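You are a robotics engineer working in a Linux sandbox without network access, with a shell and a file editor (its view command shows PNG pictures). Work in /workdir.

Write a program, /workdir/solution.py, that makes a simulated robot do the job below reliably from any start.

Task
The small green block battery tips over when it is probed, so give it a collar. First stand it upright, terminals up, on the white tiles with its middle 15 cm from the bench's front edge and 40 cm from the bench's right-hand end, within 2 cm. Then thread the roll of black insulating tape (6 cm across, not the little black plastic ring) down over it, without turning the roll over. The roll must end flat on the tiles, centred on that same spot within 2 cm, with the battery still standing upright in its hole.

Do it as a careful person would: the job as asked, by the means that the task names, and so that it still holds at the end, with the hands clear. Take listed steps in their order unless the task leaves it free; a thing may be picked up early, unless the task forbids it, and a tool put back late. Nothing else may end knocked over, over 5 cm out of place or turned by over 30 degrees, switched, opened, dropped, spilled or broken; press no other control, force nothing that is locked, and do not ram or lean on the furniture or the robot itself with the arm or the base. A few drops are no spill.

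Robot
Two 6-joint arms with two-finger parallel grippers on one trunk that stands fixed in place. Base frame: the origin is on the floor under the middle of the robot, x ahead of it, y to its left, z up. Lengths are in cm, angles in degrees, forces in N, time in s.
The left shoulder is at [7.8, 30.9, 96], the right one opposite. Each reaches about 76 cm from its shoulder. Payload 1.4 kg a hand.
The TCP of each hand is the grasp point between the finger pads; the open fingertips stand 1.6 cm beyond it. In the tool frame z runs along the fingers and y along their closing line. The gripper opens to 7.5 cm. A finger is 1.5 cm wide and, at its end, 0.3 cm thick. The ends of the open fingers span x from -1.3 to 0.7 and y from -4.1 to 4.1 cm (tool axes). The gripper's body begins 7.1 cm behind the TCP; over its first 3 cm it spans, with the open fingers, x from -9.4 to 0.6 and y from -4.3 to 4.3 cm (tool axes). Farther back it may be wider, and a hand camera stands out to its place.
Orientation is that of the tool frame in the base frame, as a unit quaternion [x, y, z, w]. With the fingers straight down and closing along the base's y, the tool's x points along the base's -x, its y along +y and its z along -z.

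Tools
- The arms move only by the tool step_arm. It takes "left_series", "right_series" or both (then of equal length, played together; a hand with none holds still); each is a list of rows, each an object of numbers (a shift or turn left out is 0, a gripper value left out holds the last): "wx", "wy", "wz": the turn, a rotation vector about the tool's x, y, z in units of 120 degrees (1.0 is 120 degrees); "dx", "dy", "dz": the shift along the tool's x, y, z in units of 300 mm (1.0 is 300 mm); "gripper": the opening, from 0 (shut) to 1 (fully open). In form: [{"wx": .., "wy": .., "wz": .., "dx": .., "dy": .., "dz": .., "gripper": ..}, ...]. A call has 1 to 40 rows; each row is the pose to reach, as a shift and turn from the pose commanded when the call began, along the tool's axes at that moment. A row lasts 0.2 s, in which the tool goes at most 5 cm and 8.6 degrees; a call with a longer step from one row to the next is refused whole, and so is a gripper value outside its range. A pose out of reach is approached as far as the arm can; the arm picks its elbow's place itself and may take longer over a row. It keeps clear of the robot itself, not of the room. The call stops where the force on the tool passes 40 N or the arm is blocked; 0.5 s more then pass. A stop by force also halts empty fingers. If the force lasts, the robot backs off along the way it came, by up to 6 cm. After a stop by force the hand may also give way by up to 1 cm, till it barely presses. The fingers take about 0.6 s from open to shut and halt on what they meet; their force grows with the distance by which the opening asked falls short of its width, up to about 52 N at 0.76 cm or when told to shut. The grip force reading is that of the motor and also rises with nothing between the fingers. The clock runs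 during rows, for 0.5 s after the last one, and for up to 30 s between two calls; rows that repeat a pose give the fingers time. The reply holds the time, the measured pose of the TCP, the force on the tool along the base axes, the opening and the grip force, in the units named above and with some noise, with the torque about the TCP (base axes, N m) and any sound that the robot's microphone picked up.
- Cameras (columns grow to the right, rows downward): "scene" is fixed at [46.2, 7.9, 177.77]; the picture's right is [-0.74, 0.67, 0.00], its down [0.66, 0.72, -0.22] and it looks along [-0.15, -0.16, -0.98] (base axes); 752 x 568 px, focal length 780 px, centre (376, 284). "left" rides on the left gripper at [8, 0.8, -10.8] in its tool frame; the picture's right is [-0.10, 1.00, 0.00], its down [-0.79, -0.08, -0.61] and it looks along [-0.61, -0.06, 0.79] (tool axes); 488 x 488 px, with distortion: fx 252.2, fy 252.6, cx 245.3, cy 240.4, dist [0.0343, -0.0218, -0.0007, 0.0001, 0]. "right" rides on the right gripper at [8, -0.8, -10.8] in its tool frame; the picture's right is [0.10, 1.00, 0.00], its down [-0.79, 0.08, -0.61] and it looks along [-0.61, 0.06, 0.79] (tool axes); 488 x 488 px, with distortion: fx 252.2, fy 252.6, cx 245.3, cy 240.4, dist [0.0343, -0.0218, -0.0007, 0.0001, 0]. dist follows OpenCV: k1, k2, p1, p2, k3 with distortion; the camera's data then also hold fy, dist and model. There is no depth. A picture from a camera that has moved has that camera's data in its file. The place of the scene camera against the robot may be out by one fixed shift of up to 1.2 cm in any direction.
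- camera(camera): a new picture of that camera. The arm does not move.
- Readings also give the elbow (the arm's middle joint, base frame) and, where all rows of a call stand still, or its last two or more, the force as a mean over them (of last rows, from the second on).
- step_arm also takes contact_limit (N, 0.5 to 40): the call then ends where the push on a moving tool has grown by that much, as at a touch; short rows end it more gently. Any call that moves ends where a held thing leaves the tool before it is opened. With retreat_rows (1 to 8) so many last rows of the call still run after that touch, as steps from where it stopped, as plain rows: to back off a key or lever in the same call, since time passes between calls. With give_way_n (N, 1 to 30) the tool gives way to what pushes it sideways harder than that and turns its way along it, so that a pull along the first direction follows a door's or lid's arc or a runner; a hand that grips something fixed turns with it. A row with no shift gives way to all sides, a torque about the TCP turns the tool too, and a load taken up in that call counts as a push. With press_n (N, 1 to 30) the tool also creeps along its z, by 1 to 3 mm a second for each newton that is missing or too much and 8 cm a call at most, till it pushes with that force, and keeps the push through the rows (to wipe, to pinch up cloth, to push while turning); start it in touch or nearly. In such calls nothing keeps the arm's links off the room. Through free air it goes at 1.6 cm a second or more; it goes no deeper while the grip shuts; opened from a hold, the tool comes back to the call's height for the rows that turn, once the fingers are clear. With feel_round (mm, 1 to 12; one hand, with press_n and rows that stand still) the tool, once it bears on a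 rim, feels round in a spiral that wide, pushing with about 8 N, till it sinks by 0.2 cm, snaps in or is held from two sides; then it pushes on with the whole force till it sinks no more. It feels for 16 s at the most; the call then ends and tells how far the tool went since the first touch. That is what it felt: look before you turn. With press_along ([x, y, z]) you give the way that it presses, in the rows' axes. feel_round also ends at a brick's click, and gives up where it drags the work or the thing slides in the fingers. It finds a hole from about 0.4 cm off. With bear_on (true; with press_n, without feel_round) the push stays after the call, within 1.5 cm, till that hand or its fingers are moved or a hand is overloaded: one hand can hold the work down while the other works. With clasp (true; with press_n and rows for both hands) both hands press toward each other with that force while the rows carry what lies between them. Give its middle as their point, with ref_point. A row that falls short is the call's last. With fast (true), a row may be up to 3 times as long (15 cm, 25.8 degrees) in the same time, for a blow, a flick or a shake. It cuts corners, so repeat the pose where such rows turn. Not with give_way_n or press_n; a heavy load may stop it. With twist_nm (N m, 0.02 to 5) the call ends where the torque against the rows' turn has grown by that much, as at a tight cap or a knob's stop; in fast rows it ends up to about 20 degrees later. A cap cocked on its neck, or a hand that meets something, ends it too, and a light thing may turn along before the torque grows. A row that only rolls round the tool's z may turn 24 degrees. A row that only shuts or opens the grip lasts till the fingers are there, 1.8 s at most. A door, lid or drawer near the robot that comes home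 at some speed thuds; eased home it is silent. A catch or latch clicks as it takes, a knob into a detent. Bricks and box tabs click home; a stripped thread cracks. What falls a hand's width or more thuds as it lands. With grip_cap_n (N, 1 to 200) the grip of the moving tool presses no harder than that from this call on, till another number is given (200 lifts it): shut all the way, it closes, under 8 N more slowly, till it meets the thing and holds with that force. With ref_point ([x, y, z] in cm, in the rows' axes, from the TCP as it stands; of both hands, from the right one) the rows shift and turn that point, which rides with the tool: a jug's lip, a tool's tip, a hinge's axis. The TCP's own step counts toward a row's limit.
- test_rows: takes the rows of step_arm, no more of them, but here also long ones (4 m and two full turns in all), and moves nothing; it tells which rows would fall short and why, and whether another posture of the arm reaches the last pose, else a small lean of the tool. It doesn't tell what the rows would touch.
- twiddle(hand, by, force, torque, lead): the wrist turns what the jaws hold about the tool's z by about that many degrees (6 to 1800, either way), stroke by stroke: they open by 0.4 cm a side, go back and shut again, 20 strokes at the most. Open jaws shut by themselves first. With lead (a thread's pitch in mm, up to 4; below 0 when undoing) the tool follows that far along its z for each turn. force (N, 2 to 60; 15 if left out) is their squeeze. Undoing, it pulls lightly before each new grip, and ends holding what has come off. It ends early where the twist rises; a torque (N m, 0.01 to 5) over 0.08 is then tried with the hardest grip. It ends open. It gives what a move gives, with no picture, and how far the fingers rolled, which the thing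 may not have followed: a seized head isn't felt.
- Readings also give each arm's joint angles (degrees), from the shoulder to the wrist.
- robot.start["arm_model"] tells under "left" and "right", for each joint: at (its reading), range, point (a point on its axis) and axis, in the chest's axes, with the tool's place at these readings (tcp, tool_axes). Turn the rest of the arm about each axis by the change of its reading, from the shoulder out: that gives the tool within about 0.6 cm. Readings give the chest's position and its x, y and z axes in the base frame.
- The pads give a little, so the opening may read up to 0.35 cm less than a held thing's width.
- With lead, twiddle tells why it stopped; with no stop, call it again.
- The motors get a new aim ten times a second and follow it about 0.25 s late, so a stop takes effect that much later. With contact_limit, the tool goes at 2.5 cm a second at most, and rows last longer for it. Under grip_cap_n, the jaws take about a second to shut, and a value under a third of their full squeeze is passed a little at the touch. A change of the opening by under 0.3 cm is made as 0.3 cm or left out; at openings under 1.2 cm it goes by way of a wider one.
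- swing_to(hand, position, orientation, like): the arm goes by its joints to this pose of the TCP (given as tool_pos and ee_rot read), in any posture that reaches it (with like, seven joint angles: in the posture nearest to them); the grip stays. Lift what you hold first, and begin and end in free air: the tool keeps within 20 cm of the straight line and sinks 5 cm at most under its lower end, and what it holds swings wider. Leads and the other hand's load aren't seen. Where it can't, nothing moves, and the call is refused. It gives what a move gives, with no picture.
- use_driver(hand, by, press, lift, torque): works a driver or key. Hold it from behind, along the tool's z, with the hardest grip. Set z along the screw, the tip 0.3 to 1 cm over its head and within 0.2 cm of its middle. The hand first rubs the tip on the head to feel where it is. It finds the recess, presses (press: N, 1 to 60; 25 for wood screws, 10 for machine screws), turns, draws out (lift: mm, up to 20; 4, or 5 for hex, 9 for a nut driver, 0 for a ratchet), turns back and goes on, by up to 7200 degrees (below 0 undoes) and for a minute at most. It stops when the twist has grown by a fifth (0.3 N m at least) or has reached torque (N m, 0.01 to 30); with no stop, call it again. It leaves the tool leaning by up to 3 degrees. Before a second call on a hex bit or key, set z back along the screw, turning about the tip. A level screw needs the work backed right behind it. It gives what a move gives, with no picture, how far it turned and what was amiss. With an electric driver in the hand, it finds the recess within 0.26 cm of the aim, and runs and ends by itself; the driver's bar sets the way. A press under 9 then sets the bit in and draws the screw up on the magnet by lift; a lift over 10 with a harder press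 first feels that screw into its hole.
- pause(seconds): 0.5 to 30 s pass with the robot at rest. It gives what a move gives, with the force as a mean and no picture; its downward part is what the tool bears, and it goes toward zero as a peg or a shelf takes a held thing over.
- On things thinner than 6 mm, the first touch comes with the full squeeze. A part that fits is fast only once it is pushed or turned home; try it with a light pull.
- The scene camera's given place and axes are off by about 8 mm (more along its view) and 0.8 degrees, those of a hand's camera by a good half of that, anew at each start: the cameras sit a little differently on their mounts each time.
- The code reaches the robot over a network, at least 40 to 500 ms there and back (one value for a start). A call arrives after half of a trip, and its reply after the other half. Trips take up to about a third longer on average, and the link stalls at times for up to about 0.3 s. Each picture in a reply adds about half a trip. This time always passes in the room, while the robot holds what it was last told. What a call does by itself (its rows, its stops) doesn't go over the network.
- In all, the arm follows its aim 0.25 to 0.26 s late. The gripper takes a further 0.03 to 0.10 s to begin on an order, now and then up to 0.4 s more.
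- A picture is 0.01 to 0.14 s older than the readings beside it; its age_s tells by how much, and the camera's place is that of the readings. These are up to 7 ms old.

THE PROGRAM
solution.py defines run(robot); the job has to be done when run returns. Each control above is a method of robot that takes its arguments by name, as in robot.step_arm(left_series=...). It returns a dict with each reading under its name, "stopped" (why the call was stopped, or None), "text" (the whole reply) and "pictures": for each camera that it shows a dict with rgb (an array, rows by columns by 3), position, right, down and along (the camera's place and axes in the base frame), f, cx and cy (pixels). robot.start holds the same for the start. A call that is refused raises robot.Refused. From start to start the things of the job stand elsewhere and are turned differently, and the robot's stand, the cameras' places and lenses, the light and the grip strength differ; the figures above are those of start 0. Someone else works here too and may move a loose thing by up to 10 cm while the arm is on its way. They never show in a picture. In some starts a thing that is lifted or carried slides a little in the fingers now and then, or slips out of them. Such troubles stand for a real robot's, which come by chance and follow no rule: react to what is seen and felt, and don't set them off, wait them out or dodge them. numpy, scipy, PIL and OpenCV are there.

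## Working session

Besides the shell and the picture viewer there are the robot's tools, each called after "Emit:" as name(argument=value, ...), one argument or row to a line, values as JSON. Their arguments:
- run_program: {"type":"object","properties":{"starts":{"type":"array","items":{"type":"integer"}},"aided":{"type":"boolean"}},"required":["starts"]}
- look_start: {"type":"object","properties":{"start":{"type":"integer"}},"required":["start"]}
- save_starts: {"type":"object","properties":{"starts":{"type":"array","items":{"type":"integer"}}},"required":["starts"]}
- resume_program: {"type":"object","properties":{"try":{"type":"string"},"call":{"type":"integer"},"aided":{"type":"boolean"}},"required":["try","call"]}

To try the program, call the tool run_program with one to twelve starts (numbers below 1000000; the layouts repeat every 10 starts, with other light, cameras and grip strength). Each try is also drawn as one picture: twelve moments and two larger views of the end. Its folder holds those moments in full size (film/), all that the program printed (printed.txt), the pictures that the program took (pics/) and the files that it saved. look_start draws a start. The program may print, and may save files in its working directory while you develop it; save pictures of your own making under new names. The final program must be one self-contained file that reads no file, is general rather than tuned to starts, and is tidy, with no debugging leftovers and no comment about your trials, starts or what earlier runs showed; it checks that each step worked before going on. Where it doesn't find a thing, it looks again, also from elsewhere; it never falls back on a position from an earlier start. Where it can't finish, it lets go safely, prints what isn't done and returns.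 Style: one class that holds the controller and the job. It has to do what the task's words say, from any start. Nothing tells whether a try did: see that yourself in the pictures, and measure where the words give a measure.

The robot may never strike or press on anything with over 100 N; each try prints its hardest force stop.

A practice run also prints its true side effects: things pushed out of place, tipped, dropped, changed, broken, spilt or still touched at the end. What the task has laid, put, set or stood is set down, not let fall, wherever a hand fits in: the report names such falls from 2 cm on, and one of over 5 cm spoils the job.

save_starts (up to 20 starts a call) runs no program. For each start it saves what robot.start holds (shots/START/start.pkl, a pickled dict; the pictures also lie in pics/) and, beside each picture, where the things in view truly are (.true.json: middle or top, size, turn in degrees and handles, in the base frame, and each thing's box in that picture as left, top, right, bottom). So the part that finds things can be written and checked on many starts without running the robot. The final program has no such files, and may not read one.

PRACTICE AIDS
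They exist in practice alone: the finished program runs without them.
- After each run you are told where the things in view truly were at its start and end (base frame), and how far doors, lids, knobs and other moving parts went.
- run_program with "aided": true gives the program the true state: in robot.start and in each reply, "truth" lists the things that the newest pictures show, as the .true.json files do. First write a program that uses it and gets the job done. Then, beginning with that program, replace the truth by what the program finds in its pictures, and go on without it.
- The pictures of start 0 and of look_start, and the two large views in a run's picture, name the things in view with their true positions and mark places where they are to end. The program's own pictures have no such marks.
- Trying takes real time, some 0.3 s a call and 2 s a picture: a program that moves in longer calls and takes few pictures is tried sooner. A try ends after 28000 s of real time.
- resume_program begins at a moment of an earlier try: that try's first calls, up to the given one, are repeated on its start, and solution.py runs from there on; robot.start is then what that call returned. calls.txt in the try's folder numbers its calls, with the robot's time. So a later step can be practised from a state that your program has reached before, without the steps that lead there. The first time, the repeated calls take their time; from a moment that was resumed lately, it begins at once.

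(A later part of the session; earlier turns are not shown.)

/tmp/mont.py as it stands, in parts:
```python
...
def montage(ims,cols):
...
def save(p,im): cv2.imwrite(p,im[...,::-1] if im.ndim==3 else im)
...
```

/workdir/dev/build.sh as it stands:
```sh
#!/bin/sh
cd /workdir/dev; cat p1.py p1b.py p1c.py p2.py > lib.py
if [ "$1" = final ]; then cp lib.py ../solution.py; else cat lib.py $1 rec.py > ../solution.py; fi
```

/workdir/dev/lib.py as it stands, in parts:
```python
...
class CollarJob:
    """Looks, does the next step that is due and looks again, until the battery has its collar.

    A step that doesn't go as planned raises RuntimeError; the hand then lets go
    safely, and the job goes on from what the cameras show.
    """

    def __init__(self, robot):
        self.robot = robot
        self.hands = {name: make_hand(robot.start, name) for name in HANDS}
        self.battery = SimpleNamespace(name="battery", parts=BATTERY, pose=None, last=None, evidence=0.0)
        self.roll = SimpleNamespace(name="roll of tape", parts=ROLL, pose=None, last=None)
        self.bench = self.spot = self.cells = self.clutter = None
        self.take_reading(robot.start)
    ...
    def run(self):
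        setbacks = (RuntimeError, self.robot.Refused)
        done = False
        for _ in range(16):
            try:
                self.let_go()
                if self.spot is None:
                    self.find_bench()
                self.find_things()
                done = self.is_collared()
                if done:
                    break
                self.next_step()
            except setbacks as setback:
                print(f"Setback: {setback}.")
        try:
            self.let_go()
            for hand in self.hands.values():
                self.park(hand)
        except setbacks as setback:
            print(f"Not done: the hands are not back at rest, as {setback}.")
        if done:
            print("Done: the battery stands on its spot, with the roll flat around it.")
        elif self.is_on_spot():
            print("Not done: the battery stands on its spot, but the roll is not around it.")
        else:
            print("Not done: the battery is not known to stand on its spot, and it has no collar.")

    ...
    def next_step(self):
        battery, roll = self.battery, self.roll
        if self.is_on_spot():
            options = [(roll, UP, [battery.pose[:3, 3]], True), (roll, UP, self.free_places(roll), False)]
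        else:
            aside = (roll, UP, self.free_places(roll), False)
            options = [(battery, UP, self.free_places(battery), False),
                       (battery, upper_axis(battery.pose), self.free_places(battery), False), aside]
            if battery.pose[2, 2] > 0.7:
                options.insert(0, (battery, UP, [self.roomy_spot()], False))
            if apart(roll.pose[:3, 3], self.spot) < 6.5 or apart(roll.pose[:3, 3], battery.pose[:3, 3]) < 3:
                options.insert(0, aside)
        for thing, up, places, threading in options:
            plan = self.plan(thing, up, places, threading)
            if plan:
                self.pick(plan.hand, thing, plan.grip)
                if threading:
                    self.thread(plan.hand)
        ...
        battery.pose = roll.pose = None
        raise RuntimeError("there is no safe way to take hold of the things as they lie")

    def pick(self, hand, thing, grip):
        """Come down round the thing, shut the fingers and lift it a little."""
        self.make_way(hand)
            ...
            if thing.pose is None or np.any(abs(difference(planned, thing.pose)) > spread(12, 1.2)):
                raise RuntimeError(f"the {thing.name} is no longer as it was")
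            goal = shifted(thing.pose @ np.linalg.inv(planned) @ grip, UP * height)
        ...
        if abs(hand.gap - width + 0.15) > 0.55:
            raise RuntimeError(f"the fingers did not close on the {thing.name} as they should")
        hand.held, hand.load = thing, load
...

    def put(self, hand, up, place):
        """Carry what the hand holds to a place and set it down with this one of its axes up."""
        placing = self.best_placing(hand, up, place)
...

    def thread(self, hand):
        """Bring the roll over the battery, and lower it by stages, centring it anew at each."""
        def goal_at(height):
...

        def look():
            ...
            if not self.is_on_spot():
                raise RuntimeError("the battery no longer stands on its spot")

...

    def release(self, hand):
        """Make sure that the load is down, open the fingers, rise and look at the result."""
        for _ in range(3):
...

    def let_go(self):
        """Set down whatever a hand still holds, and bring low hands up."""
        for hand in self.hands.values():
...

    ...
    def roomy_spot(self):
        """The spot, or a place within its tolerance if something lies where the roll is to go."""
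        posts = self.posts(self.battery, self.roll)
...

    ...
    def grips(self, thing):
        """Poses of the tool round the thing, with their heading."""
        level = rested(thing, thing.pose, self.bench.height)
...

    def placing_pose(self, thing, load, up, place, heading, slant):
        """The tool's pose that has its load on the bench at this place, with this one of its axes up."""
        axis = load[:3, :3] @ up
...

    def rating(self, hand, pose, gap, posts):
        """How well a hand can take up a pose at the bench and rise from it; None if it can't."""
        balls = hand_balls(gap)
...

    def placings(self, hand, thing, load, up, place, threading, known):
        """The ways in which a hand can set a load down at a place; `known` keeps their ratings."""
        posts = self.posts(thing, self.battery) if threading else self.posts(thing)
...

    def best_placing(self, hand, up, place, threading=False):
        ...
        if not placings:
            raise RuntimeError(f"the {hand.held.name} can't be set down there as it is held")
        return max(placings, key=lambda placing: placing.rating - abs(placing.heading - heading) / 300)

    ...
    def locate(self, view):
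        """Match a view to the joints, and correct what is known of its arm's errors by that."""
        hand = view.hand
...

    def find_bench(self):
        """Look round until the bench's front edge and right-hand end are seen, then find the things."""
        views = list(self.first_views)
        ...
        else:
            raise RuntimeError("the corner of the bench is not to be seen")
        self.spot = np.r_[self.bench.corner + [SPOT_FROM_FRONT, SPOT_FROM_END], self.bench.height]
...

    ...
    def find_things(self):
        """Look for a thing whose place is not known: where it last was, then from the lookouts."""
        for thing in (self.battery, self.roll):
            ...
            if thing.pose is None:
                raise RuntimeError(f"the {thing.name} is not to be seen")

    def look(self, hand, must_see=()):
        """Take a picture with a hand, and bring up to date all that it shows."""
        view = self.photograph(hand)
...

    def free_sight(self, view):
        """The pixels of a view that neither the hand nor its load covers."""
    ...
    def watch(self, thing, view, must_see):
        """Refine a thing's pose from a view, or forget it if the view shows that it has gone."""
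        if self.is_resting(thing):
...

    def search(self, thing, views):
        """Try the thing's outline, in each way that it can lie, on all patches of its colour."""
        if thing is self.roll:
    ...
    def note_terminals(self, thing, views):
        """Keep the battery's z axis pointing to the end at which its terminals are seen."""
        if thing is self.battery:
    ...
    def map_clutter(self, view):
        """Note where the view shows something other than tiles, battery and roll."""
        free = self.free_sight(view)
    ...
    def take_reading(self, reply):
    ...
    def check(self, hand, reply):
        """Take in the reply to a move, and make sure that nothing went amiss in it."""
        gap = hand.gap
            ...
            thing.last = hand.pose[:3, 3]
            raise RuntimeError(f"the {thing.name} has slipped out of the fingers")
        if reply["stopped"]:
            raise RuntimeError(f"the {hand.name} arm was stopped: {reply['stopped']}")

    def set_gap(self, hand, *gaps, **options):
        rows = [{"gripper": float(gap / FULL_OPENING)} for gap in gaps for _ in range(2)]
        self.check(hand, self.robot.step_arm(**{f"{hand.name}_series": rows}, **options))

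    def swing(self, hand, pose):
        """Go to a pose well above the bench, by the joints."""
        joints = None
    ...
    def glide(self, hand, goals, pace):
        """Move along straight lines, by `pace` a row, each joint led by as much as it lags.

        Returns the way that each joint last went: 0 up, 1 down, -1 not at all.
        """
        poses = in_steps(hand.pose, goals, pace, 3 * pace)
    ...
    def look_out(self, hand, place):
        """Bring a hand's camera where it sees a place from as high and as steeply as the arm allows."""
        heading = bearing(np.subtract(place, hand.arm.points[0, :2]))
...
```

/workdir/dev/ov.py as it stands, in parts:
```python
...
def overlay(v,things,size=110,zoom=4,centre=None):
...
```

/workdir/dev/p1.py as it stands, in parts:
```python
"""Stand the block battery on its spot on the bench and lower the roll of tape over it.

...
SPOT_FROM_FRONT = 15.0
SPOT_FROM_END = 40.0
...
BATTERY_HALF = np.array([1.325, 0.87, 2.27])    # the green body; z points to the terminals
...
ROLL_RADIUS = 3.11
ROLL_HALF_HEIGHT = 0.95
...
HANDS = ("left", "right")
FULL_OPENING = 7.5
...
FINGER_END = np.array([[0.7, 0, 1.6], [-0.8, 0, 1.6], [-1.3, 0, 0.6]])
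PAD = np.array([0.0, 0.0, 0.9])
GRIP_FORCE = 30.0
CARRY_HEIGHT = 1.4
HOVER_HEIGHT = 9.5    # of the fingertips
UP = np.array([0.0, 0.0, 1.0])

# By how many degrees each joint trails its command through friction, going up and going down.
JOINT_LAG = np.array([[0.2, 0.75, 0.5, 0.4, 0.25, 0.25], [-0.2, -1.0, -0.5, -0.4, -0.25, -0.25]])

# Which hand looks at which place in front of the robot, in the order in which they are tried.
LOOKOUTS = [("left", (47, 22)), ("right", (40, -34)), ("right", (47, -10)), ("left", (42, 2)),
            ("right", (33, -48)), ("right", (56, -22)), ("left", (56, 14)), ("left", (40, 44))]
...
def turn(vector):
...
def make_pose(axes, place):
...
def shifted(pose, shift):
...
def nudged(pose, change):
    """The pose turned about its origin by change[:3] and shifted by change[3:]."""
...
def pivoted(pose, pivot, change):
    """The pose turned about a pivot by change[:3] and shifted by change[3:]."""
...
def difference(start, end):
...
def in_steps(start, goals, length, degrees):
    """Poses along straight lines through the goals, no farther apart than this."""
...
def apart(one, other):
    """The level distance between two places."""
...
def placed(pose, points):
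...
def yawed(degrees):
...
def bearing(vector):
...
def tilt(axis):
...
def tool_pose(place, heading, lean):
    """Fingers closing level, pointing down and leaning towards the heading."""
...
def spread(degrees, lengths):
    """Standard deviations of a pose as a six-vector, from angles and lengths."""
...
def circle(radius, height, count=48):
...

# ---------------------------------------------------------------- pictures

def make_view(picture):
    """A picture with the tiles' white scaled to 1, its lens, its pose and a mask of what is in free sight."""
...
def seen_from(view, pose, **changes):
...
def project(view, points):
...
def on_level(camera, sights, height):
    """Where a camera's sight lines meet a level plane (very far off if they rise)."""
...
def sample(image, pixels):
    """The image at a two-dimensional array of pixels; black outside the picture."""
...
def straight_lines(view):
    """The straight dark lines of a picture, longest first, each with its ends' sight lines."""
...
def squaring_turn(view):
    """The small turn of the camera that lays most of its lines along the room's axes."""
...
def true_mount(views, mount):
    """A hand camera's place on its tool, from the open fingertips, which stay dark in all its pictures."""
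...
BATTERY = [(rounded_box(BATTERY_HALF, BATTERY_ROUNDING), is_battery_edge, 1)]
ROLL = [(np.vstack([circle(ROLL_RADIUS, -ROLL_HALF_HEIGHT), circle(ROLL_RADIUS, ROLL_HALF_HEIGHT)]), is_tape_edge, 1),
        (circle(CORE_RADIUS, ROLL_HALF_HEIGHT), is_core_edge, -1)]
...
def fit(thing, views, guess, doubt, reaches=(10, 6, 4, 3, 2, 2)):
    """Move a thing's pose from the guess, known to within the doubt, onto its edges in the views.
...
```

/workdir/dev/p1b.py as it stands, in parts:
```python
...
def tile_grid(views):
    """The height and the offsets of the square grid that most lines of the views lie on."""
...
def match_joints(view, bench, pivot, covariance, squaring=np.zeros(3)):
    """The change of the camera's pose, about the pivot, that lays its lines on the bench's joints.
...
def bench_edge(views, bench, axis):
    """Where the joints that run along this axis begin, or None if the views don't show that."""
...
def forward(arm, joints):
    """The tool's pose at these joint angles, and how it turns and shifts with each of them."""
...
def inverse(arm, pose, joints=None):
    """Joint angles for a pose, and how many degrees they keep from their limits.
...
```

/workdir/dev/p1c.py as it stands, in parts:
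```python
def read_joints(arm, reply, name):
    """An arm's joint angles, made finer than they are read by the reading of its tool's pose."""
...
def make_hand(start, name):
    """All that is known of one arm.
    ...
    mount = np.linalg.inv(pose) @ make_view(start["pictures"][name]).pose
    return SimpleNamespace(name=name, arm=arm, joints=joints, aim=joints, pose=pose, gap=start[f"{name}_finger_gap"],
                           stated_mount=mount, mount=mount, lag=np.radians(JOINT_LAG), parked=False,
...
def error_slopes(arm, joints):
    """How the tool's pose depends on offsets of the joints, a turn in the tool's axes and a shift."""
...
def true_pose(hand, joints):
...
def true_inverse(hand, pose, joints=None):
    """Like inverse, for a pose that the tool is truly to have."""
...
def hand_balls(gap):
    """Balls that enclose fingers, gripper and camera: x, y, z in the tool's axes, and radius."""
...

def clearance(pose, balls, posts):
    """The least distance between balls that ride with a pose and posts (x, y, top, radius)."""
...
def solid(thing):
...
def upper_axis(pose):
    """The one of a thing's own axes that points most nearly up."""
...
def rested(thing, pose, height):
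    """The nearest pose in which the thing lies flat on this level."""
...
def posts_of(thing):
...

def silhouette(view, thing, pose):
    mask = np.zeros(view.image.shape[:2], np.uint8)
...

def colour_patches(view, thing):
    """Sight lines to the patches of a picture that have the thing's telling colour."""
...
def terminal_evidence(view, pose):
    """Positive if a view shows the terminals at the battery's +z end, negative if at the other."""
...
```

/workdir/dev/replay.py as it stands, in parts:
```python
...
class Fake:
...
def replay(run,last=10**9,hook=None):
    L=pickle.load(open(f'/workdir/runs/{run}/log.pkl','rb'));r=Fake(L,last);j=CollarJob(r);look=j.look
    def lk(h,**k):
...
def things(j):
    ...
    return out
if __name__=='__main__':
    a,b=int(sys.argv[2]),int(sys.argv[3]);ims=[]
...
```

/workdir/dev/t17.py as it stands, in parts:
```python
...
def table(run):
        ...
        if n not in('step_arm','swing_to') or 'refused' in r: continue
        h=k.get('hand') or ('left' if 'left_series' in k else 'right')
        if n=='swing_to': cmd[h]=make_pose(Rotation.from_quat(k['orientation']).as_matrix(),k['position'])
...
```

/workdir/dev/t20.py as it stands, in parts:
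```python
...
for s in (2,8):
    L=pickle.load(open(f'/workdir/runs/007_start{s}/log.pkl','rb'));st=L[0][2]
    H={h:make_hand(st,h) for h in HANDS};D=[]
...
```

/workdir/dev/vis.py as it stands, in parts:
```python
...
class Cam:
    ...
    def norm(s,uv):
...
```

```bash
cd /workdir/dev && cat > p2.py <<'E'


# ---------------------------------------------------------------- the job

class CollarJob:
    """Looks, does the next step that is due and looks again, until the battery has its collar.

    A step that doesn't go as planned raises RuntimeError; the hand then lets go
    safely, and the job goes on from what the cameras show.
    """

    def __init__(self, robot):
        self.robot = robot
        self.setbacks = (RuntimeError, robot.Refused)
        self.hands = {name: make_hand(robot.start, name) for name in HANDS}
        self.battery = SimpleNamespace(name="battery", parts=BATTERY, pose=None, last=None, evidence=0.0)
        self.roll = SimpleNamespace(name="roll of tape", parts=ROLL, pose=None, last=None)
        self.bench = self.spot = self.cells = self.clutter = None
        self.first_views = [self.photograph(self.hands[name], robot.start["pictures"][name]) for name in HANDS]

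    def run(self):
        for _ in range(MOST_STEPS):
            try:
                self.let_go()
                if self.spot is None:
                    self.find_bench()
                self.find_things()
                if self.is_collared():
                    break
                self.next_step()
            except self.setbacks as setback:
                print(f"Setback: {setback}.")
        try:
            self.let_go()
            for hand in self.hands.values():
                self.park(hand)
        except self.setbacks as setback:
            print(f"Not done: the hands are not back at rest, as {setback}.")
        if self.is_collared():
            print("Done: the battery stands on its spot, with the roll flat around it.")
        elif self.is_on_spot():
            print("Not done: the battery stands on its spot, but the roll is not around it.")
        else:
            print("Not done: the battery is not known to stand on its spot, and it has no collar.")

    # ------------------------------------------------------------ the state of the job

    def other(self, thing):
        return self.roll if thing is self.battery else self.battery

    def height(self, thing, pose):
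        """How far above the bench a thing's lowest point is in this pose."""
        return placed(pose, solid(thing))[:, 2].min() - self.bench.height

    def tip_height(self, pose):
        return placed(pose, FINGER_END)[:, 2].min() - self.bench.height

    def is_resting(self, thing):
        return (thing.pose is not None and tilt(thing.pose[:3, :3] @ upper_axis(thing.pose)) < 4
                and self.height(thing, thing.pose) < 0.3)

    def is_on_spot(self):
        battery = self.battery
        return self.is_resting(battery) and battery.pose[2, 2] > 0.9 and apart(battery.pose[:3, 3], self.spot) < 1.4

    def is_collared(self):
        return (self.is_on_spot() and self.is_resting(self.roll) and apart(self.roll.pose[:3, 3], self.spot) < 1.6
                and apart(self.roll.pose[:3, 3], self.battery.pose[:3, 3]) < 0.8)

    # ------------------------------------------------------------ the steps

    def next_step(self):
        """Make the most direct move for which there is a safe plan; the others only make one possible."""
        battery, roll = self.battery, self.roll
        roll_aside = (roll, UP, self.free_place(roll), False)
        if self.is_on_spot():
            moves = [(roll, UP, battery.pose[:3, 3], True), roll_aside]
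        else:
            moves = [(battery, up, self.free_place(battery), False) for up in (UP, upper_axis(battery.pose))]
            moves.append(roll_aside)
            if battery.pose[2, 2] > 0.7:
                moves.insert(0, (battery, UP, self.roomy_spot(), False))
            if apart(roll.pose[:3, 3], self.spot) < 6.5 or apart(roll.pose[:3, 3], battery.pose[:3, 3]) < 3:
                moves.insert(0, roll_aside)
        for thing, up, place, threading in moves:
            plan = self.plan(thing, up, place, threading)
            if plan:
                self.pick(plan.hand, thing, plan.grip)
                if threading:
                    self.thread(plan.hand)
                else:
                    self.put(plan.hand, up, place)
                return
        for thing in (battery, roll):
            self.forget(thing)
        raise RuntimeError("there is no safe way to take hold of the things as they lie")

    def pick(self, hand, thing, grip):
        """Come down round the thing, shut the fingers and lift it a little."""
        self.make_way(hand)
        planned = thing.pose
        self.swing(hand, shifted(grip, UP * (HOVER_HEIGHT - self.tip_height(grip))))
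        over = posts_of(thing)[0, 2] - self.bench.height + 0.8 - self.tip_height(grip)
        for height in (over, 0, 0):
            self.look(hand)
            if thing.pose is None or np.any(abs(difference(planned, thing.pose)) > spread(12, 1.2)):
                raise RuntimeError(f"the {thing.name} is no longer as it was")
            if height == over:
                self.set_gap(hand, self.opening(thing, np.linalg.inv(grip) @ planned))
            goal = thing.pose @ np.linalg.inv(planned) @ grip
            self.settle(hand, shifted(goal, UP * height), 0.3 if height else 0.15, 0.4 if height else 0.15)
        load = np.linalg.inv(hand.pose) @ thing.pose
        load[1, 3] = 0
        self.set_gap(hand, 0, grip_cap_n=GRIP_FORCE)
        self.forget(thing)
        if abs(hand.gap - np.ptp(placed(load, solid(thing))[:, 1]) + 0.15) > 0.55:
            raise RuntimeError(f"the fingers did not close on the {thing.name} as they should")
        hand.held, hand.load = thing, load
        self.glide(hand, [shifted(hand.pose, UP * CARRY_HEIGHT)], 0.5)
        self.look(hand)

    def put(self, hand, up, place):
        """Carry what the hand holds to a place and set it down with this one of its axes up."""
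        placing = self.best_placing(hand, up, place)

        def goal_at(height):
            pose = self.placing_pose(hand.held, hand.load, up, place, placing.heading, placing.slant)
            return shifted(pose, UP * height)

        self.carry(hand, goal_at(0))
        self.look(hand)
        self.settle(hand, goal_at(0.7), 0.25, 0.3)
        self.look(hand)
        self.glide(hand, [goal_at(-0.12)], 0.5)
        self.release(hand)

    def thread(self, hand):
        """Bring the roll over the battery, and lower it by stages, centring it anew at each."""
        def battery_foot():
            if not self.is_on_spot():
                raise RuntimeError("the battery no longer stands on its spot")
            return placed(self.battery.pose, -BATTERY_HALF * UP)

        def goal_at(height):
            return shifted(self.placing_pose(self.roll, hand.load, UP, battery_foot(), heading, 0), UP * height)

        def centre_at(height, tolerance):
            for _ in range(4):
                self.settle(hand, goal_at(height), 0.7 * tolerance, 0.2, pace=0.3)
                self.look(hand)
                miss = difference(hand.pose, goal_at(height))
                if np.hypot(*miss[3:5]) < tolerance and abs(miss[5]) < 0.3:
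                    return

        heading = self.best_placing(hand, UP, battery_foot(), threading=True).heading
        top = 2 * BATTERY_HALF[2]
        self.carry(hand, goal_at(top + 1.3))
        self.look(hand)
        centre_at(top + 1.2, 0.25)
        for _ in range(4):
            centre_at(top + 0.4, 0.09)
            self.glide(hand, [goal_at(top - 0.8)], 0.3)
            self.look(hand)
            if self.height(self.roll, hand.pose @ hand.load) < top - 0.4:
                break
        else:
            raise RuntimeError("the roll does not go over the battery")
        for height in (top - 2.0, 1.2):
            centre_at(height, 0.17)
        self.glide(hand, [goal_at(-0.12)], 0.3)
        self.release(hand)

    def release(self, hand):
        """Make sure that the load is down, open the fingers, rise and look at the result."""
        thing = hand.held
        for _ in range(3):
            self.look(hand)
            height = min(self.height(thing, hand.pose @ hand.load), self.tip_height(hand.pose))
            if height < 0.15:
                break
            self.glide(hand, [shifted(hand.pose, -UP * (height + 0.12))], 0.3)
        thing.pose = rested(thing, hand.pose @ hand.load, self.bench.height)
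        hand.held = None
        self.set_gap(hand, hand.gap + 0.5, self.opening(thing, hand.load))
        self.rise(hand)
        self.look(hand, must_see=thing)

    def let_go(self):
        """Set down whatever a hand still holds, and bring low hands up."""
        for hand in self.hands.values():
            if hand.held:
                try:
                    self.put(hand, upper_axis(hand.pose @ hand.load), self.free_place(hand.held, hand.pose[:3, 3]))
                except self.setbacks as setback:
                    print(f"Setback: {setback}.")
            if hand.held:
                self.release(hand)
            if self.spot is not None and self.tip_height(hand.pose) < HOVER_HEIGHT - 2:
                self.set_gap(hand, min(hand.gap + 0.5, FULL_OPENING), min(hand.gap + 2, FULL_OPENING))
                self.rise(hand)
                self.look(hand)

    # ------------------------------------------------------------ planning

    def posts(self, thing=None):
        """The clutter on the bench, and this thing, as posts (x, y, top, radius)."""
        cells = self.cells[::2, ::2][self.clutter[::2, ::2]]
        posts = np.c_[cells[:, :2], np.full((len(cells), 2), [self.bench.height + 1.2, 0.3])]
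        if thing and thing.pose is not None:
            return np.vstack([posts, posts_of(thing)])
        if thing is self.battery and thing.last is not None:    # it may have fallen any way
            return np.vstack([posts, [*thing.last[:2], self.bench.height + 4.9, 5.0]])
        return posts

    def roomy_spot(self):
        """The spot, or a place within its tolerance if something lies where the roll is to go."""
        posts = self.posts()
        places = self.spot + np.vstack([np.zeros(3), circle(0.5, 0, 8), circle(1.0, 0, 12)])
        return max(places, key=lambda place: min(room_at(place, posts), ROLL_RADIUS + 0.8)
                   - 0.2 * apart(place, self.spot))

    def free_place(self, thing, near=None):
        """A clear place to set a thing down: near a given one, or else where both hands reach well."""
        posts = self.posts(self.other(thing))
        near = np.array([self.bench.corner[0] + 6, 0]) if near is None else near
        places = [np.array([self.bench.corner[0] + x, y, self.bench.height])
                  for x in range(6, 22, 2) for y in range(-24, 25, 2)]
        keep_off = 10 if thing is self.roll else 0
        return min(places, key=lambda place: apart(place, near) - 8 * min(room_at(place, posts), 6.5)
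                   - 8 * min(apart(place, self.spot), keep_off))

    def opening(self, thing, load):
        return min(np.ptp(placed(load, solid(thing))[:, 1]) + 2.6, FULL_OPENING)

    def grips(self, thing):
        """Poses of the tool round the thing, with their heading."""
        level = rested(thing, thing.pose, self.bench.height)
        centre, tips, leans = level[:3, 3], 0.4, (5, 12, 20, 28, 36, 44)
        if thing is self.roll:
            headings = range(-135, 136, 15)
        elif level[2, 2] > 0.7:
            headings, tips = bearing(level[:3, 0]) + np.array([0, 90, 180, 270]), 1.6
        else:
            headings, leans = bearing(level[:3, 2]) + np.array([0, 180]), (-38, -30, 5, 20, 36, 44, 50)
            centre = placed(level, 0.6 * UP)
        for heading, lean in itertools.product(headings, leans):
            pose = tool_pose(np.zeros(3), heading, lean)
            pose = shifted(pose, np.r_[(centre - placed(pose, PAD))[:2], tips - self.tip_height(pose)])
            yield thing.pose @ np.linalg.inv(level) @ pose, (heading + 180) % 360 - 180

    def placing_pose(self, thing, load, up, place, heading, slant):
        """The tool's pose that has its load on the bench at this place, with this one of its axes up."""
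        axis = load[:3, :3] @ up
        side = np.eye(3)[1] - axis[1] * axis
        side /= np.linalg.norm(side)
        pose = make_pose(yawed(heading) @ turn([0, np.radians(slant), 0]) @ [np.cross(side, axis), side, axis], 0)
        height = min(self.height(thing, pose @ load), self.tip_height(pose))
        return shifted(pose, np.r_[place[:2] - (pose @ load)[:2, 3], -height])

    def rating(self, hand, pose, gap, posts):
        """How well a hand can take up a pose at the bench and rise from it; None if it can't."""
        balls = hand_balls(gap)
        over_bench = min((placed(pose, balls[:, :3])[:, 2] - balls[:, 3])[balls[:, 2] < -2]) - self.bench.height
        room = min(clearance(pose, balls, posts), over_bench + 0.3)
        if room < 0.2 or self.tip_height(pose) < -0.01:
            return None
        joints, ease = true_inverse(hand, pose)
        if ease < 4:
            return None
        joints, ease_above = true_inverse(hand, shifted(pose, UP * (HOVER_HEIGHT - self.tip_height(pose))), joints)
        if ease_above < 0:
            return None
        lean = 180 - tilt(pose[:3, 2])
        return (min(room, 2) + min(ease, ease_above + 3, 20) / 10 - abs(lean - 20) / 25
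                - (np.degrees(joints[4]) - 90) ** 2 / 4000)

    def placings(self, hand, thing, load, up, place, threading, known):
        """The ways in which a hand can set a load down at a place; `known` keeps their ratings."""
        posts = self.posts(None if threading else self.other(thing))
        slants = (0,) if thing is self.roll else (0, -10, 10)
        for heading, slant in itertools.product(range(-135, 136, 15), slants):
            pose = self.placing_pose(thing, load, up, place, heading, slant)
            key = (hand.name, *pose.round(1).ravel())
            if key not in known:
                known[key] = self.rating(hand, pose, self.opening(thing, load), posts)
            if known[key] is not None and self.height(thing, pose @ load) < 0.5:
                yield SimpleNamespace(heading=heading, slant=slant, rating=known[key] - abs(slant) / 5)

    def best_placing(self, hand, up, place, threading=False):
        heading = bearing(hand.pose[:3, 1] @ yawed(90))
        placings = [placing for placing in self.placings(hand, hand.held, hand.load, up, place, threading, {})
                    if abs(placing.heading - heading) < 165]
        if not placings:
            raise RuntimeError(f"the {hand.held.name} can't be set down there as it is held")
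        return max(placings, key=lambda placing: placing.rating - abs(placing.heading - heading) / 300)

    def plan(self, thing, up, place, threading):
        """The best hand and grip for moving a thing to a place, or None."""
        plans, known = [], {}
        posts = self.posts(self.other(thing))
        for hand, (grip, heading) in itertools.product(self.hands.values(), self.grips(thing)):
            load = np.linalg.inv(grip) @ thing.pose
            rating = self.rating(hand, grip, self.opening(thing, load), posts)
            if rating is None:
                continue
            for placing in self.placings(hand, thing, load, up, place, threading, known):
                swivel = abs(placing.heading - heading)
                if swivel < 150:
                    plans.append(SimpleNamespace(hand=hand, grip=grip, rating=rating + placing.rating - swivel / 300))
        return max(plans, key=lambda plan: plan.rating, default=None)

    # ------------------------------------------------------------ seeing

    def photograph(self, hand, picture=None):
        view = make_view(picture or self.robot.camera(camera=hand.name)["pictures"][hand.name])
        view.hand, view.gap, view.joints = hand, hand.gap, hand.joints
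        view.lines = straight_lines(view)
        return view

    def locate(self, view):
        """Match a view to the joints, and correct what is known of its arm's errors by that."""
        hand = view.hand
        if hand.covariance is None:
            hand.error = np.zeros(12)
            hand.covariance = np.diag(np.r_[np.radians([0.7, 0.7, 0.7, 2, 2, 2]), spread(1.5, 0.5)] ** 2)
        else:
            moved = np.degrees(abs(view.joints - hand.last_seen).max())
            hand.covariance[6:, 6:] += np.diag(spread(0.08 + 0.008 * moved, 0.03 + 0.004 * moved) ** 2)
        hand.last_seen = view.joints
        slopes = error_slopes(hand.arm, view.joints)
        tool = true_pose(hand, view.joints)
        view.pose = tool @ hand.mount
        before = slopes @ hand.covariance @ slopes.T
        change, after, count = match_joints(view, self.bench, tool[:3, 3], before)
        if count < 4:
            slack = np.diag(spread(2, 0.6) ** 2)
            retry = match_joints(view, self.bench, tool[:3, 3], before + slack, squaring_turn(view))
            if retry[2] >= max(4, count + 2):
                change, after, count = retry
                hand.covariance[6:, 6:] += slack
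                before = before + slack
        tool = nudged(tool, change)
        gain = hand.covariance @ slopes.T @ np.linalg.inv(before)
        hand.error = hand.error + gain @ (difference(forward(hand.arm, view.joints)[0], tool) - slopes @ hand.error)
        hand.covariance = hand.covariance - gain @ (before - after) @ gain.T
        hand.pose = true_pose(hand, hand.joints)
        view.pose, view.joint_count = tool @ hand.mount, count
        view.free = beside_fingers(seen_from(view, hand.mount), view.gap)

    def find_bench(self):
        """Look round until the bench's front edge and right-hand end are seen, then find the things."""
        views = list(self.first_views)
        for count, (name, place) in enumerate(LOOKOUTS):
            self.look_out(self.hands[name], place)
            views.insert(0, self.photograph(self.hands[name]))
            if count >= 2 and self.measure_bench(views):
                break
        else:
            raise RuntimeError("the corner of the bench is not to be seen")
        self.spot = np.r_[self.bench.corner + [SPOT_FROM_FRONT, SPOT_FROM_END], self.bench.height]
        x, y = np.meshgrid(np.arange(0.5, 32, 0.25), np.arange(0.5, 90, 0.25))
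        self.cells = np.stack([x, y, 0 * x], axis=-1) + np.r_[self.bench.corner, self.bench.height]
        self.clutter = np.zeros(x.shape, bool)
        views = [view for view in views if view.joint_count >= 3]
        for thing in (self.battery, self.roll):
            self.search(thing, views)
        for view in reversed(views):
            self.map_clutter(view)

    def measure_bench(self, views):
        for hand in self.hands.values():
            mount = true_mount([view for view in views if view.hand is hand], hand.stated_mount)
            if mount is None:
                return False
            hand.mount = mount
        for view in views:
            tool = forward(view.hand.arm, view.joints)[0]
            view.pose = tool @ view.hand.mount
            view.pose = pivoted(view.pose, tool[:3, 3], np.r_[squaring_turn(view), 0, 0, 0])
        self.bench = tile_grid(views)
        for axis in (0, 1, 0, 1):
            for hand in self.hands.values():
                hand.covariance = None
            for view in views:
                self.locate(view)
            edge = bench_edge([view for view in views if view.joint_count >= 3], self.bench, axis)
            if edge is None:
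                return False
            self.bench.corner[axis] = edge
        return True

    def find_things(self):
        """Look for a thing whose place is not known: where it last was, then from the lookouts."""
        for thing in (self.battery, self.roll):
            lookouts = LOOKOUTS if thing.last is None else sorted(
                LOOKOUTS + [(name, thing.last[:2]) for name in HANDS],
                key=lambda lookout: apart(np.array(lookout[1]), thing.last)
                + 0.1 * apart(self.hands[lookout[0]].arm.points[0], thing.last))
            views = []
            for name, place in lookouts:
                if thing.pose is None and self.look_out(self.hands[name], place):
                    views = [self.look(self.hands[name])] + views[:2]
                    if thing.pose is None and len(views) > 1:
                        self.search(thing, views)
            if thing.pose is None:
                raise RuntimeError(f"the {thing.name} is not to be seen")

    def look(self, hand, must_see=None):
        """Take a picture with a hand, and bring up to date all that it shows."""
        view = self.photograph(hand)
        self.locate(view)
        if hand.held:
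            self.measure_load(hand, view)
            view.free = without(view, hand.held, hand.pose @ hand.load)
        for thing in (self.battery, self.roll):
            if thing.pose is not None:
                self.watch(thing, view, thing is must_see)
            if thing.pose is None and thing is not hand.held:
                self.search(thing, [view])
        self.map_clutter(view)
        return view

    def forget(self, thing):
        thing.last, thing.pose = thing.pose[:3, 3], None

    def fit_resting(self, thing, views, guess):
        yaw = 0.01 if thing is self.roll else 20
        return fit(thing.parts, views, rested(thing, guess, self.bench.height), spread([0.3, 0.3, yaw], [1, 1, 0.04]))

    def watch(self, thing, view, must_see):
        """Refine a thing's pose from a view, or forget it if the view shows that it has gone."""
        if self.is_resting(thing):
            result = self.fit_resting(thing, [view], thing.pose)
        else:
            result = fit(thing.parts, [view], thing.pose, spread(4, 0.4))
        if result.support > 0.3 and result.conflict < 0.08:
            thing.pose = result.pose
            self.note_terminals(thing, [view] if result.support > 0.7 else [])
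        elif must_see or result.conflict > 0.25:
            self.forget(thing)

    def search(self, thing, views):
        """Try the thing's outline, in each way that it can lie, on all patches of its colour."""
        if thing is self.roll:
            attitudes, level, sizes = [np.eye(3)], 2 * ROLL_HALF_HEIGHT, (2.5, 7.5)
        else:
            ways = [np.eye(3), turn([np.pi / 2, 0, 0]), turn([0, np.pi / 2, 0])]
            attitudes = [yawed(yaw) @ way for way in ways for yaw in (0, 45, 90, 135)]
            level, sizes = 1.8, (1.5, 8.5)
        results, tried = [], []
        for view in views:
            sights, angles = colour_patches(view, thing)
            places = on_level(view.pose, sights, self.bench.height + level)
            for sight, angle, place in zip(sights, angles, places):
                size = angle * (place - view.pose[:3, 3]) @ view.pose[:3, 2]
                inside = place[:2] - self.bench.corner
                if (not (sizes[0] < size < sizes[1] and -1 < inside[0] < 33 and -1 < inside[1] < 100)
                        or any(apart(place, other) < 1 for other in tried)):
                    continue
                tried.append(place)
                showing = [other for other in views
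                           if other is view or sample(other.free, project(other, place[None, None]))[0, 0] > 0.5]
                for axes in attitudes:
                    guess = rested(thing, make_pose(axes, place), self.bench.height)
                    if thing is self.battery:
                        guess[:3, 3] = on_level(view.pose, sight[None], guess[2, 3])[0]
                    results.append(self.fit_resting(thing, showing, guess))
        best = max(results, key=lambda result: result.merit, default=None)
        if best and best.merit > 0.45:
            thing.pose, thing.evidence = best.pose, 0.0
            self.note_terminals(thing, best.views)

    def note_terminals(self, thing, views):
        """Keep the battery's z axis pointing to the end at which its terminals are seen."""
        if thing is self.battery:
            thing.evidence += sum(terminal_evidence(view, thing.pose) for view in views)
            if thing.evidence < 0:
                thing.pose, thing.evidence = thing.pose @ np.diag([1.0, -1, -1, 1]), -thing.evidence

    def measure_load(self, hand, view):
        """Find anew how the load sits between the fingers, where it may have slid or turned."""
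        parts, camera = hand.held.parts, seen_from(view, hand.mount)
        doubt = spread([1, 2.5, 1], [0.4, 0.1, 0.4])
        best = fit(parts, [camera], hand.load, doubt, (6, 4, 3, 2, 2))
        if best.support < 0.6 or best.conflict > 0.03:
            for pitch, drop in itertools.product((0, -12, 12, -24, 24), (0, 0.6, 1.2, 1.8, 2.4)):
                slide = np.r_[0, np.radians(pitch), 0, -drop * hand.pose[2, :3]]
                result = fit(parts, [camera], nudged(hand.load, slide), doubt)
                result.merit -= 0.08 + abs(pitch) / 120
                best = max(best, result, key=lambda result: result.merit)
        if best.merit > 0.2:
            hand.load = best.pose

    def map_clutter(self, view):
        """Note where the view shows something other than tiles, battery and roll."""
        for thing in (self.battery, self.roll):
            if thing.pose is not None:
                view = seen_from(view, view.pose, free=without(view, thing, thing.pose))
        pixels = project(view, self.cells)
        offsets = self.cells - view.pose[:3, 3]
        seen = ((sample(view.free, pixels) > 0.99) & (offsets @ view.pose[:3, 2] > 3)
                & (np.linalg.norm(offsets, axis=-1) < -2.2 * offsets[..., 2]))
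        dark = (sample(view.image, pixels).min(axis=-1) < 0.38) & seen
        dark = cv2.morphologyEx(dark.astype(np.uint8), cv2.MORPH_OPEN, np.ones((3, 3), np.uint8)) > 0
        self.clutter = np.where(seen, dark, self.clutter)

    # ------------------------------------------------------------ moving

    def check(self, hand, reply):
        """Take in the reply to a move, and make sure that nothing went amiss in it."""
        for name, each in self.hands.items():
            each.joints, each.gap = read_joints(each.arm, reply, name), reply[f"{name}_finger_gap"]
            each.pose = true_pose(each, each.joints)
        if reply["stopped"]:
            hand.aim = hand.joints
        if hand.held and hand.gap < 1.1:
            thing, hand.held = hand.held, None
            thing.last = hand.pose[:3, 3]
            raise RuntimeError(f"the {thing.name} has slipped out of the fingers")
        if reply["stopped"]:
            raise RuntimeError(f"the {hand.name} arm was stopped: {reply['stopped']}")

    def set_gap(self, hand, *gaps, **options):
        rows = [{"gripper": float(gap / FULL_OPENING)} for gap in gaps for _ in range(2)]
        self.check(hand, self.robot.step_arm(**{f"{hand.name}_series": rows}, **options))

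    def swing(self, hand, pose):
        """Go to a pose well above the bench, by the joints."""
        joints = np.clip(true_inverse(hand, pose)[0], *(hand.arm.limits + [0.03, -0.03]).T)
        command = forward(hand.arm, joints)[0]
        like = np.zeros(7)
        like[hand.arm.moving] = np.degrees(joints)
        reply = self.robot.swing_to(hand=hand.name, position=command[:3, 3].tolist(), like=like.tolist(),
                                    orientation=Rotation.from_matrix(command[:3, :3]).as_quat().tolist())
        hand.aim, hand.parked = joints, False
        self.check(hand, reply)

    def glide(self, hand, goals, pace):
        """Move along straight lines, by `pace` a row, each joint led by as much as it lags.

        Returns the way that each joint last went (0 up, 1 down, -1 not at all) and by how much it missed.
        """
        poses = in_steps(hand.pose, goals, pace, 3 * pace)
        last_step = difference(poses[-1], ([hand.pose] + poses)[-2])
        poses[-1:] = [nudged(poses[-1], share * last_step) for share in (0.5, 0.2, 0)]
        joints = anchor = hand.joints
        lead, ways, aims = hand.aim - joints, np.full(6, -1), []
        for pose in poses:
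            previous = joints
            joints, margin = true_inverse(hand, pose, joints)
            if margin < -0.8:
                raise RuntimeError(f"the way is out of the {hand.name} arm's reach")
            going = abs(joints - anchor) > np.radians(0.06)
            ways, anchor = np.where(going, joints < anchor, ways), np.where(going, joints, anchor)
            slack = np.where(ways < 0, 0, hand.lag[ways, range(6)] - lead)
            count = int(abs(slack).max() / np.radians(0.4))
            aims += [previous + lead + slack * (step + 1) / count for step in range(count)]
            lead = lead + slack
            aims.append(joints + lead)
        origin = forward(hand.arm, hand.aim)[0]
        commands = in_steps(origin, [forward(hand.arm, aim)[0] for aim in aims], 4.5, 8)
        hand.aim = aims[-1]
        for first in range(0, len(commands), 40):
            steps = [np.linalg.inv(origin) @ command for command in commands[first:first + 40]]
            rows = [dict(zip(ROW_KEYS, (difference(np.eye(4), step) / ROW_UNITS).tolist())) for step in steps]
            self.check(hand, self.robot.step_arm(**{f"{hand.name}_series": rows}))
            origin = origin @ steps[-1]
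        return ways, joints - hand.joints

    def settle(self, hand, goal, level, upright, pace=0.8):
        """Glide to a goal until it is met within these tolerances, and learn from the misses how the joints lag."""
        for _ in range(4):
            if np.all(abs(difference(hand.pose, goal)) < spread(1.2, [level, level, upright])):
                return
            ways, misses = self.glide(hand, [goal], pace)
            for joint in np.nonzero(ways >= 0)[0]:
                hand.lag[ways[joint], joint] += 0.5 * np.clip(misses[joint], -0.01, 0.01)

    def carry(self, hand, goal):
        """Take the load to just above a goal, low over the bench and well over what stands in the way."""
        load = placed(hand.load, solid(hand.held))[::3]
        balls = np.vstack([hand_balls(hand.gap), np.c_[load, np.full(len(load), 0.7)]])
        posts = self.posts(self.other(hand.held))
        poses = [hand.pose] + in_steps(hand.pose, [goal], 1.0, 4)
        for index, pose in enumerate(poses):
            pose = shifted(pose, UP * (CARRY_HEIGHT - self.height(hand.held, pose @ hand.load)))
            while clearance(pose, balls, posts) < 1.0:
                pose = shifted(pose, UP * 0.2)
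            poses[index] = pose
        places = np.array([pose[:3, 3] for pose in poses])
        heights = (places[:, 2] - 1.5 * np.linalg.norm(places[:, None, :2] - places[:, :2], axis=2)).max(axis=1)
        heights[-1] = max(heights[-1], goal[2, 3])
        self.glide(hand, [shifted(pose, UP * (height - pose[2, 3])) for pose, height in zip(poses, heights)], 1.6)

    def rise(self, hand):
        """Go straight up, as far as the arm reaches, and open the fingers wide."""
        goal = shifted(hand.pose, UP * (HOVER_HEIGHT - self.tip_height(hand.pose)))
        self.glide(hand, [true_pose(hand, true_inverse(hand, goal, hand.joints)[0])], 1.0)
        self.set_gap(hand, FULL_OPENING)

    def park(self, hand):
        if not hand.parked:
            shoulder = hand.arm.points[0]
            self.swing(hand, tool_pose([shoulder[0] + 22, 1.2 * shoulder[1], 100], 0, 0))
            hand.parked = True

    def make_way(self, hand):
        for other in self.hands.values():
            if other is not hand:
                self.park(other)

    def look_out(self, hand, place):
        """Bring a hand's camera where it sees a place from as high and as steeply as the arm allows."""
        heading = bearing(np.subtract(place, hand.arm.points[0, :2]))
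        for lean, height in itertools.product((0, 10, 20, 30), (100, 97)):
            pose = tool_pose([0, 0, height], heading, lean)
            seen = on_level(pose @ hand.mount, np.array([[0, -0.43, 1]]), height - 19)[0]
            pose = shifted(pose, np.r_[place - seen[:2], 0])
            if inverse(hand.arm, pose)[1] > 3:
                if any(apart(pose[:3, 3], other.pose[:3, 3]) < 28 for other in self.hands.values() if other is not hand):
                    self.make_way(hand)
                self.swing(hand, pose)
                return True
        return False


def run(robot):
    CollarJob(robot).run()
E
python3 - <<'E'
s=open('/workdir/dev/p1c.py').read()
a=s.index('def silhouette'); b=s.index('def colour_patches')
s=s[:a]+'''def without(view, thing, pose):
    """A view's mask of free sight, less what a thing in this pose covers."""
    hull = cv2.convexHull(np.clip(project(view, placed(pose, solid(thing))), -2000, 2000).astype(np.int32))
    return cv2.polylines(cv2.fillConvexPoly(view.free.copy(), hull, 0), [hull], True, 0, thickness=15)


'''+s[b:]
a=s.index('def clearance')
s=s[:a]+'''def beside_fingers(camera, gap):
    """A mask of the pixels that the hand doesn't cover; the camera's pose is given in the tool's axes."""
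    mask = np.ones_like(camera.free)
    finger = np.array([[0.7, -0.4, 2.0], [0.7, 0.9, 2.0], [0.7, 5, -5.5], [0.7, 6, -9], [0.7, -0.4, -9]])
    for side in (-1, 1):
        cv2.fillPoly(mask, [project(camera, (finger + [0, gap / 2, 0]) * [1, side, 1]).astype(np.int32)], 0)
    mask[int(project(camera, np.array([0.7, 0, -4]))[1]):] = 0
    return mask


def room_at(place, posts):
    return np.min(np.linalg.norm(posts[:, :2] - place[:2], axis=1) - posts[:, 3], initial=20)


'''+s[a:]
open('/workdir/dev/p1c.py','w').write(s)
s=open('/workdir/dev/p1.py').read()
s=s.replace('''UP = np.array([0.0, 0.0, 1.0])
''','''UP = np.array([0.0, 0.0, 1.0])
MOST_STEPS = 16
ROW_KEYS = ("wx", "wy", "wz", "dx", "dy", "dz")
ROW_UNITS = np.repeat([np.radians(120), 30.0], 3)
''')
open('/workdir/dev/p1.py','w').write(s)
E
./build.sh dbg.py; cat t12.py; cat t13.py
```

```text
from lib import *
import pickle,time,sys
np.set_printoptions(precision=2,suppress=True,linewidth=220)
BX=[83.8,78.8,73.8,83.8,83.8,78.8,78.8,78.8,73.8,78.8];BY=[35.5,30.5,25.5,35.5,25.5,25.5,30.5,35.5,30.5,35.5]
class R:
    Refused=KeyError
for s in range(10):
    L=pickle.load(open(f'/workdir/runs/005_start{s}/log.pkl','rb'))
    r=R();r.start=L[0][2];j=CollarJob(r)
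    seq=iter([(6,7),(1,2),(3,4),(8,9)])
    def look_out(hand,place):
        a,b=next(seq);j.take_reading(L[a][2]);r.camera=lambda camera:L[b][2]
    j.look_out=look_out
    t0=time.time();j.find_bench();t1=time.time()
    o=np.array([BX[s]-83.8,BY[s]-35.5]);dg=np.r_[(j.bench.joints-np.array([43.28,-36.08])-o+TILE/2)%TILE-TILE/2,j.bench.height-79.6]
    T={t['name']:t for n,k,q in L for t in q['truth']}
    print(s,'spot',j.spot-dg-np.r_[o,0],[ (h.mount-h.stated_mount)[:3,3] for h in j.hands.values()],end=' ')
    for th,n in ((j.battery,'green block battery'),(j.roll,'insulating tape')):
        print(None if th.pose is None else (th.pose[:3,3]-dg-T[n]['centre'],int(tilt(th.pose[:3,2]))),end=' ')
    def pick(hand,thing,grip): print('\n   ',thing.name,hand.name,round(bearing(grip[:3,1]@yawed(90))),round(180-tilt(grip[:3,2])),end=' ')
    def put(hand,up,place): print(place-j.spot,end=' ');j.battery.pose=rested(j.battery,make_pose(np.eye(3),place),j.bench.height)
    j.pick=pick;j.put=put;j.thread=lambda h:print('thread',end=' ')
    try: j.next_step();j.next_step()
    except Exception as e: print(repr(e))
    print('t %.1f %.1f'%(t1-t0,time.time()-t1),j.clutter.sum())
from ov import *
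import pickle,time,sys
np.set_printoptions(precision=2,suppress=True,linewidth=220)
BX=[83.8,78.8,73.8,83.8,83.8,78.8,78.8,78.8,73.8,78.8];BY=[35.5,30.5,25.5,35.5,25.5,25.5,30.5,35.5,30.5,35.5]
class R:
    Refused=KeyError
ims=[]
for s in range(10):
    L=pickle.load(open(f'/workdir/runs/005_start{s}/log.pkl','rb'))
    r=R();r.start=L[0][2];j=CollarJob(r)
    seq=iter([(6,7),(1,2),(3,4),(8,9)])
    def look_out(hand,place):
        a,b=next(seq);j.take_reading(L[a][2]);r.camera=lambda camera:L[b][2]
    j.look_out=look_out;VV=[]
    j.search=lambda t,v:VV.append(v)
    j.find_bench()
    o=np.array([BX[s]-83.8,BY[s]-35.5]);dg=np.r_[(j.bench.joints-np.array([43.28,-36.08])-o+TILE/2)%TILE-TILE/2,j.bench.height-79.6]
    T={t['name']:t for n,k,q in L for t in q['truth']};t=T['green block battery']
    P=make_pose(yawed(t['yaw']),np.array(t['centre'])+dg-[0,0,.13])
    for v in VV[0]:
        if sample(j.free_sight(v),project(v,P[None,None,:3,3]))[0,0]>.5:
            f=j.fit_resting(j.battery,[v],P);im=overlay(v,[(BATTERY,f.pose)],70,3)
            cv2.putText(im,f'{s} {f.support:.2f} {f.conflict:.2f}',(3,15),0,.5,(255,0,255),1);ims.append(im)
save('m_a.png',montage(ims,8))
```

```bash
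cd /workdir/dev && python3 - <<'E'
s=open('p2.py').read()
a=s.index("        origin = forward(hand.arm, hand.aim)[0]\n"); b=s.index("        return ways, joints - hand.joints")
s=s[:a]+'''        for first in range(0, len(aims), 40):
            origin, rows = np.linalg.inv(forward(hand.arm, hand.aim)[0]), []
            for hand.aim in aims[first:first + 40]:
                step = difference(np.eye(4), origin @ forward(hand.arm, hand.aim)[0])
                rows.append(dict(zip(ROW_KEYS, (step / ROW_UNITS).tolist())))
            self.check(hand, self.robot.step_arm(**{f"{hand.name}_series": rows}))
'''+s[b:]
s=s.replace('''            for hand.aim in aims[first:first + 40]:
                step = difference(np.eye(4), origin @ forward(hand.arm, hand.aim)[0])
                rows.append(dict(zip(ROW_KEYS, (step / ROW_UNITS).tolist())))
            self.check(hand, self.robot.step_arm(**{f"{hand.name}_series": rows}))
''','''            for aim in aims[first:first + 40]:
                step = difference(np.eye(4), origin @ forward(hand.arm, aim)[0])
                rows.append(dict(zip(ROW_KEYS, (step / ROW_UNITS).tolist())))
            reply = self.robot.step_arm(**{f"{hand.name}_series": rows})
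            hand.aim = aim
            self.check(hand, reply)
''')
open('p2.py','w').write(s)
for f in ('t12.py','t13.py'):
    s=open(f).read().replace("j.take_reading(L[a][2])","j.check(hand,L[a][2])").replace("j.free_sight(v)","v.free");open(f,'w').write(s)
E
./build.sh dbg.py; python3 t12.py
```

```text
0 spot [54.68  0.92 79.6 ] [array([-0.24,  0.09,  0.34]), array([0.26, 0.28, 0.39])] (array([-0.01,  0.03, -0.13]), 0) (array([-0.01,  0.02,  0.05]), 0) 
    battery left -31 28 [0. 0. 0.] 
    roll of tape right 30 28 thread t 2.9 12.1 1321
1 spot [54.68  0.92 79.6 ] [array([ 0.23, -0.3 , -0.2 ]), array([-0.3 , -0.23,  1.28])] (array([ 0.01,  0.03, -0.13]), 0) (array([0.02, 0.01, 0.05]), 0) 
    battery left 12 28 [0. 0. 0.] 
    roll of tape left -30 28 thread t 3.4 8.1 1457
2 spot [54.78  0.92 79.6 ] [array([-0.79, -0.4 ,  0.04]), array([-0.17, -0.05, -0.33])] (array([ 0.02,  0.02, -0.14]), 0) (array([0.  , 0.01, 0.07]), 0) 
    battery right 94 20 [0. 0. 0.] 
    roll of tape right 30 20 thread t 2.6 9.1 1040
3 spot [54.78  0.92 79.6 ] [array([ 0.35,  0.16, -0.69]), array([ 0.53,  0.3 , -0.29])] (array([ 0.01,  0.03, -0.14]), 0) (array([-0.  ,  0.02,  0.08]), 0) 
    battery left -50 28 [0. 0. 0.] 
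    roll of tape right 30 36 thread t 3.7 10.4 1298
4 spot [54.68  0.92 79.6 ] [array([ 0.48, -0.32, -0.36]), array([-1.1 ,  0.2 ,  0.71])] (array([-0.01,  0.02, -0.13]), 0) (array([0.01, 0.01, 0.06]), 0) 
    battery left -54 44 [0. 0. 0.] 
    roll of tape right 30 20 thread t 3.6 14.1 1561
5 spot [54.78  0.92 79.6 ] [array([-0.54, -0.24,  0.65]), array([0.2 , 0.3 , 0.39])] (array([ 0.01,  0.02, -0.14]), 0) (array([0.01, 0.01, 0.06]), 0) 
    battery left 6 36 [0. 0. 0.] 
    roll of tape right 30 28 thread t 3.4 11.4 1051
6 spot [54.58  0.92 79.6 ] [array([-0.67, -0.66,  0.9 ]), array([ 0.76,  0.28, -0.15])] (array([ 0.01,  0.04, -0.14]), 0) (array([0.01, 0.02, 0.06]), 0) 
    battery left 5 28 [0. 0. 0.] 
    roll of tape right 45 20 thread t 2.9 9.5 958
7 spot [54.78  0.92 79.6 ] [array([ 0.94, -0.44, -1.  ]), array([ 0.6 , -0.17, -0.24])] (array([ 0.01, -0.  , -0.13]), 0) (array([ 0.02, -0.01,  0.06]), 0) 
    battery left -74 28 [0. 0. 0.] 
    roll of tape right 30 28 thread t 3.2 6.2 1157
8 spot [54.78  0.92 79.6 ] [array([ 0.88,  0.07, -0.65]), array([-0.14,  0.2 , -0.2 ])] (array([ 0.  ,  0.02, -0.14]), 0) (array([0.02, 0.02, 0.04]), 0) 
    battery left -7 20 [0. 0. 0.] 
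    roll of tape right 30 20 thread t 3.1 9.0 960
9 spot [54.58  0.92 79.6 ] [array([0.16, 0.25, 0.01]), array([-0.06, -0.25,  0.15])] (array([ 0.  ,  0.02, -0.13]), 0) (array([0.01, 0.01, 0.06]), 0) 
    battery left -53 20 [0. 0. 0.] 
    roll of tape left -30 20 thread t 2.7 5.1 1215
```

```bash
cd /workdir/dev && cat > t21.py <<'E'
# in-hand fits from the logs, following the recorded calls (no control)
from replay import *
import time
def follow(run,hook,last=10**9):
    L=pickle.load(open(f'/workdir/runs/{run}/log.pkl','rb'));r=Fake(L);j=CollarJob(r)
    j.find_bench();i=len(r.log)
    while i<min(len(L),last):
        n,k,q=L[i]
        if 'refused' in q: i+=1;continue
        h=j.hands[k.get('hand') or k.get('camera') or ('left' if 'left_series' in k else 'right')]
        if n=='camera':
            r.log=[0]*i;v=j.look(h);hook(j,i,h,v)
        else:
            g=[x['gripper'] for x in k.get(h.name+'_series',[]) if 'gripper' in x]
            if g and g[-1]==0:
                t=min([t for t in (j.battery,j.roll) if t.pose is not None],key=lambda t:apart(t.pose[:3,3],h.pose[:3,3]))
                h.load=np.linalg.inv(h.pose)@t.pose;h.load[1,3]=0;j.forget(t);h.held=t
            elif g and h.held:
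                h.held.pose=rested(h.held,h.pose@h.load,j.bench.height);h.held=None
            try: j.check(h,q)
            except RuntimeError as e: print(i,e)
        i+=1
    return j
if __name__=='__main__':
    ims=[]
    def hook(j,i,h,v):
        if h.held is j.battery and len(ims)<lim:
            cam=seen_from(v,h.mount,free=beside_fingers(seen_from(v,h.mount),h.gap));f=fit(BATTERY,[cam],h.load,spread(.01,.001),(2,))
            im=overlay(v,things(j)[:1],150,2,np.array([250,225]));P=h.pose@h.load
            cv2.putText(im,f'{i} s{f.support:.2f} c{f.conflict:.2f} t{tilt(P[:3,2]):.1f} h{j.height(j.battery,P):.2f}',(5,290),0,.55,(255,0,255),2);ims.append(im)
    for s,last,lim in ((3,26,4),(5,25,7),(4,33,12),(1,31,15),(6,31,18)):
        follow(f'007_start{s}',hook,last)
    save('m_a.png',montage(ims,6))
E
python3 t21.py
```

```text
24 the left arm was stopped: stopped in row 12 (left hand): the force on the tool passed its limit at 40 N (the readings are from after the stop); the commanded pose is now the measured one
```

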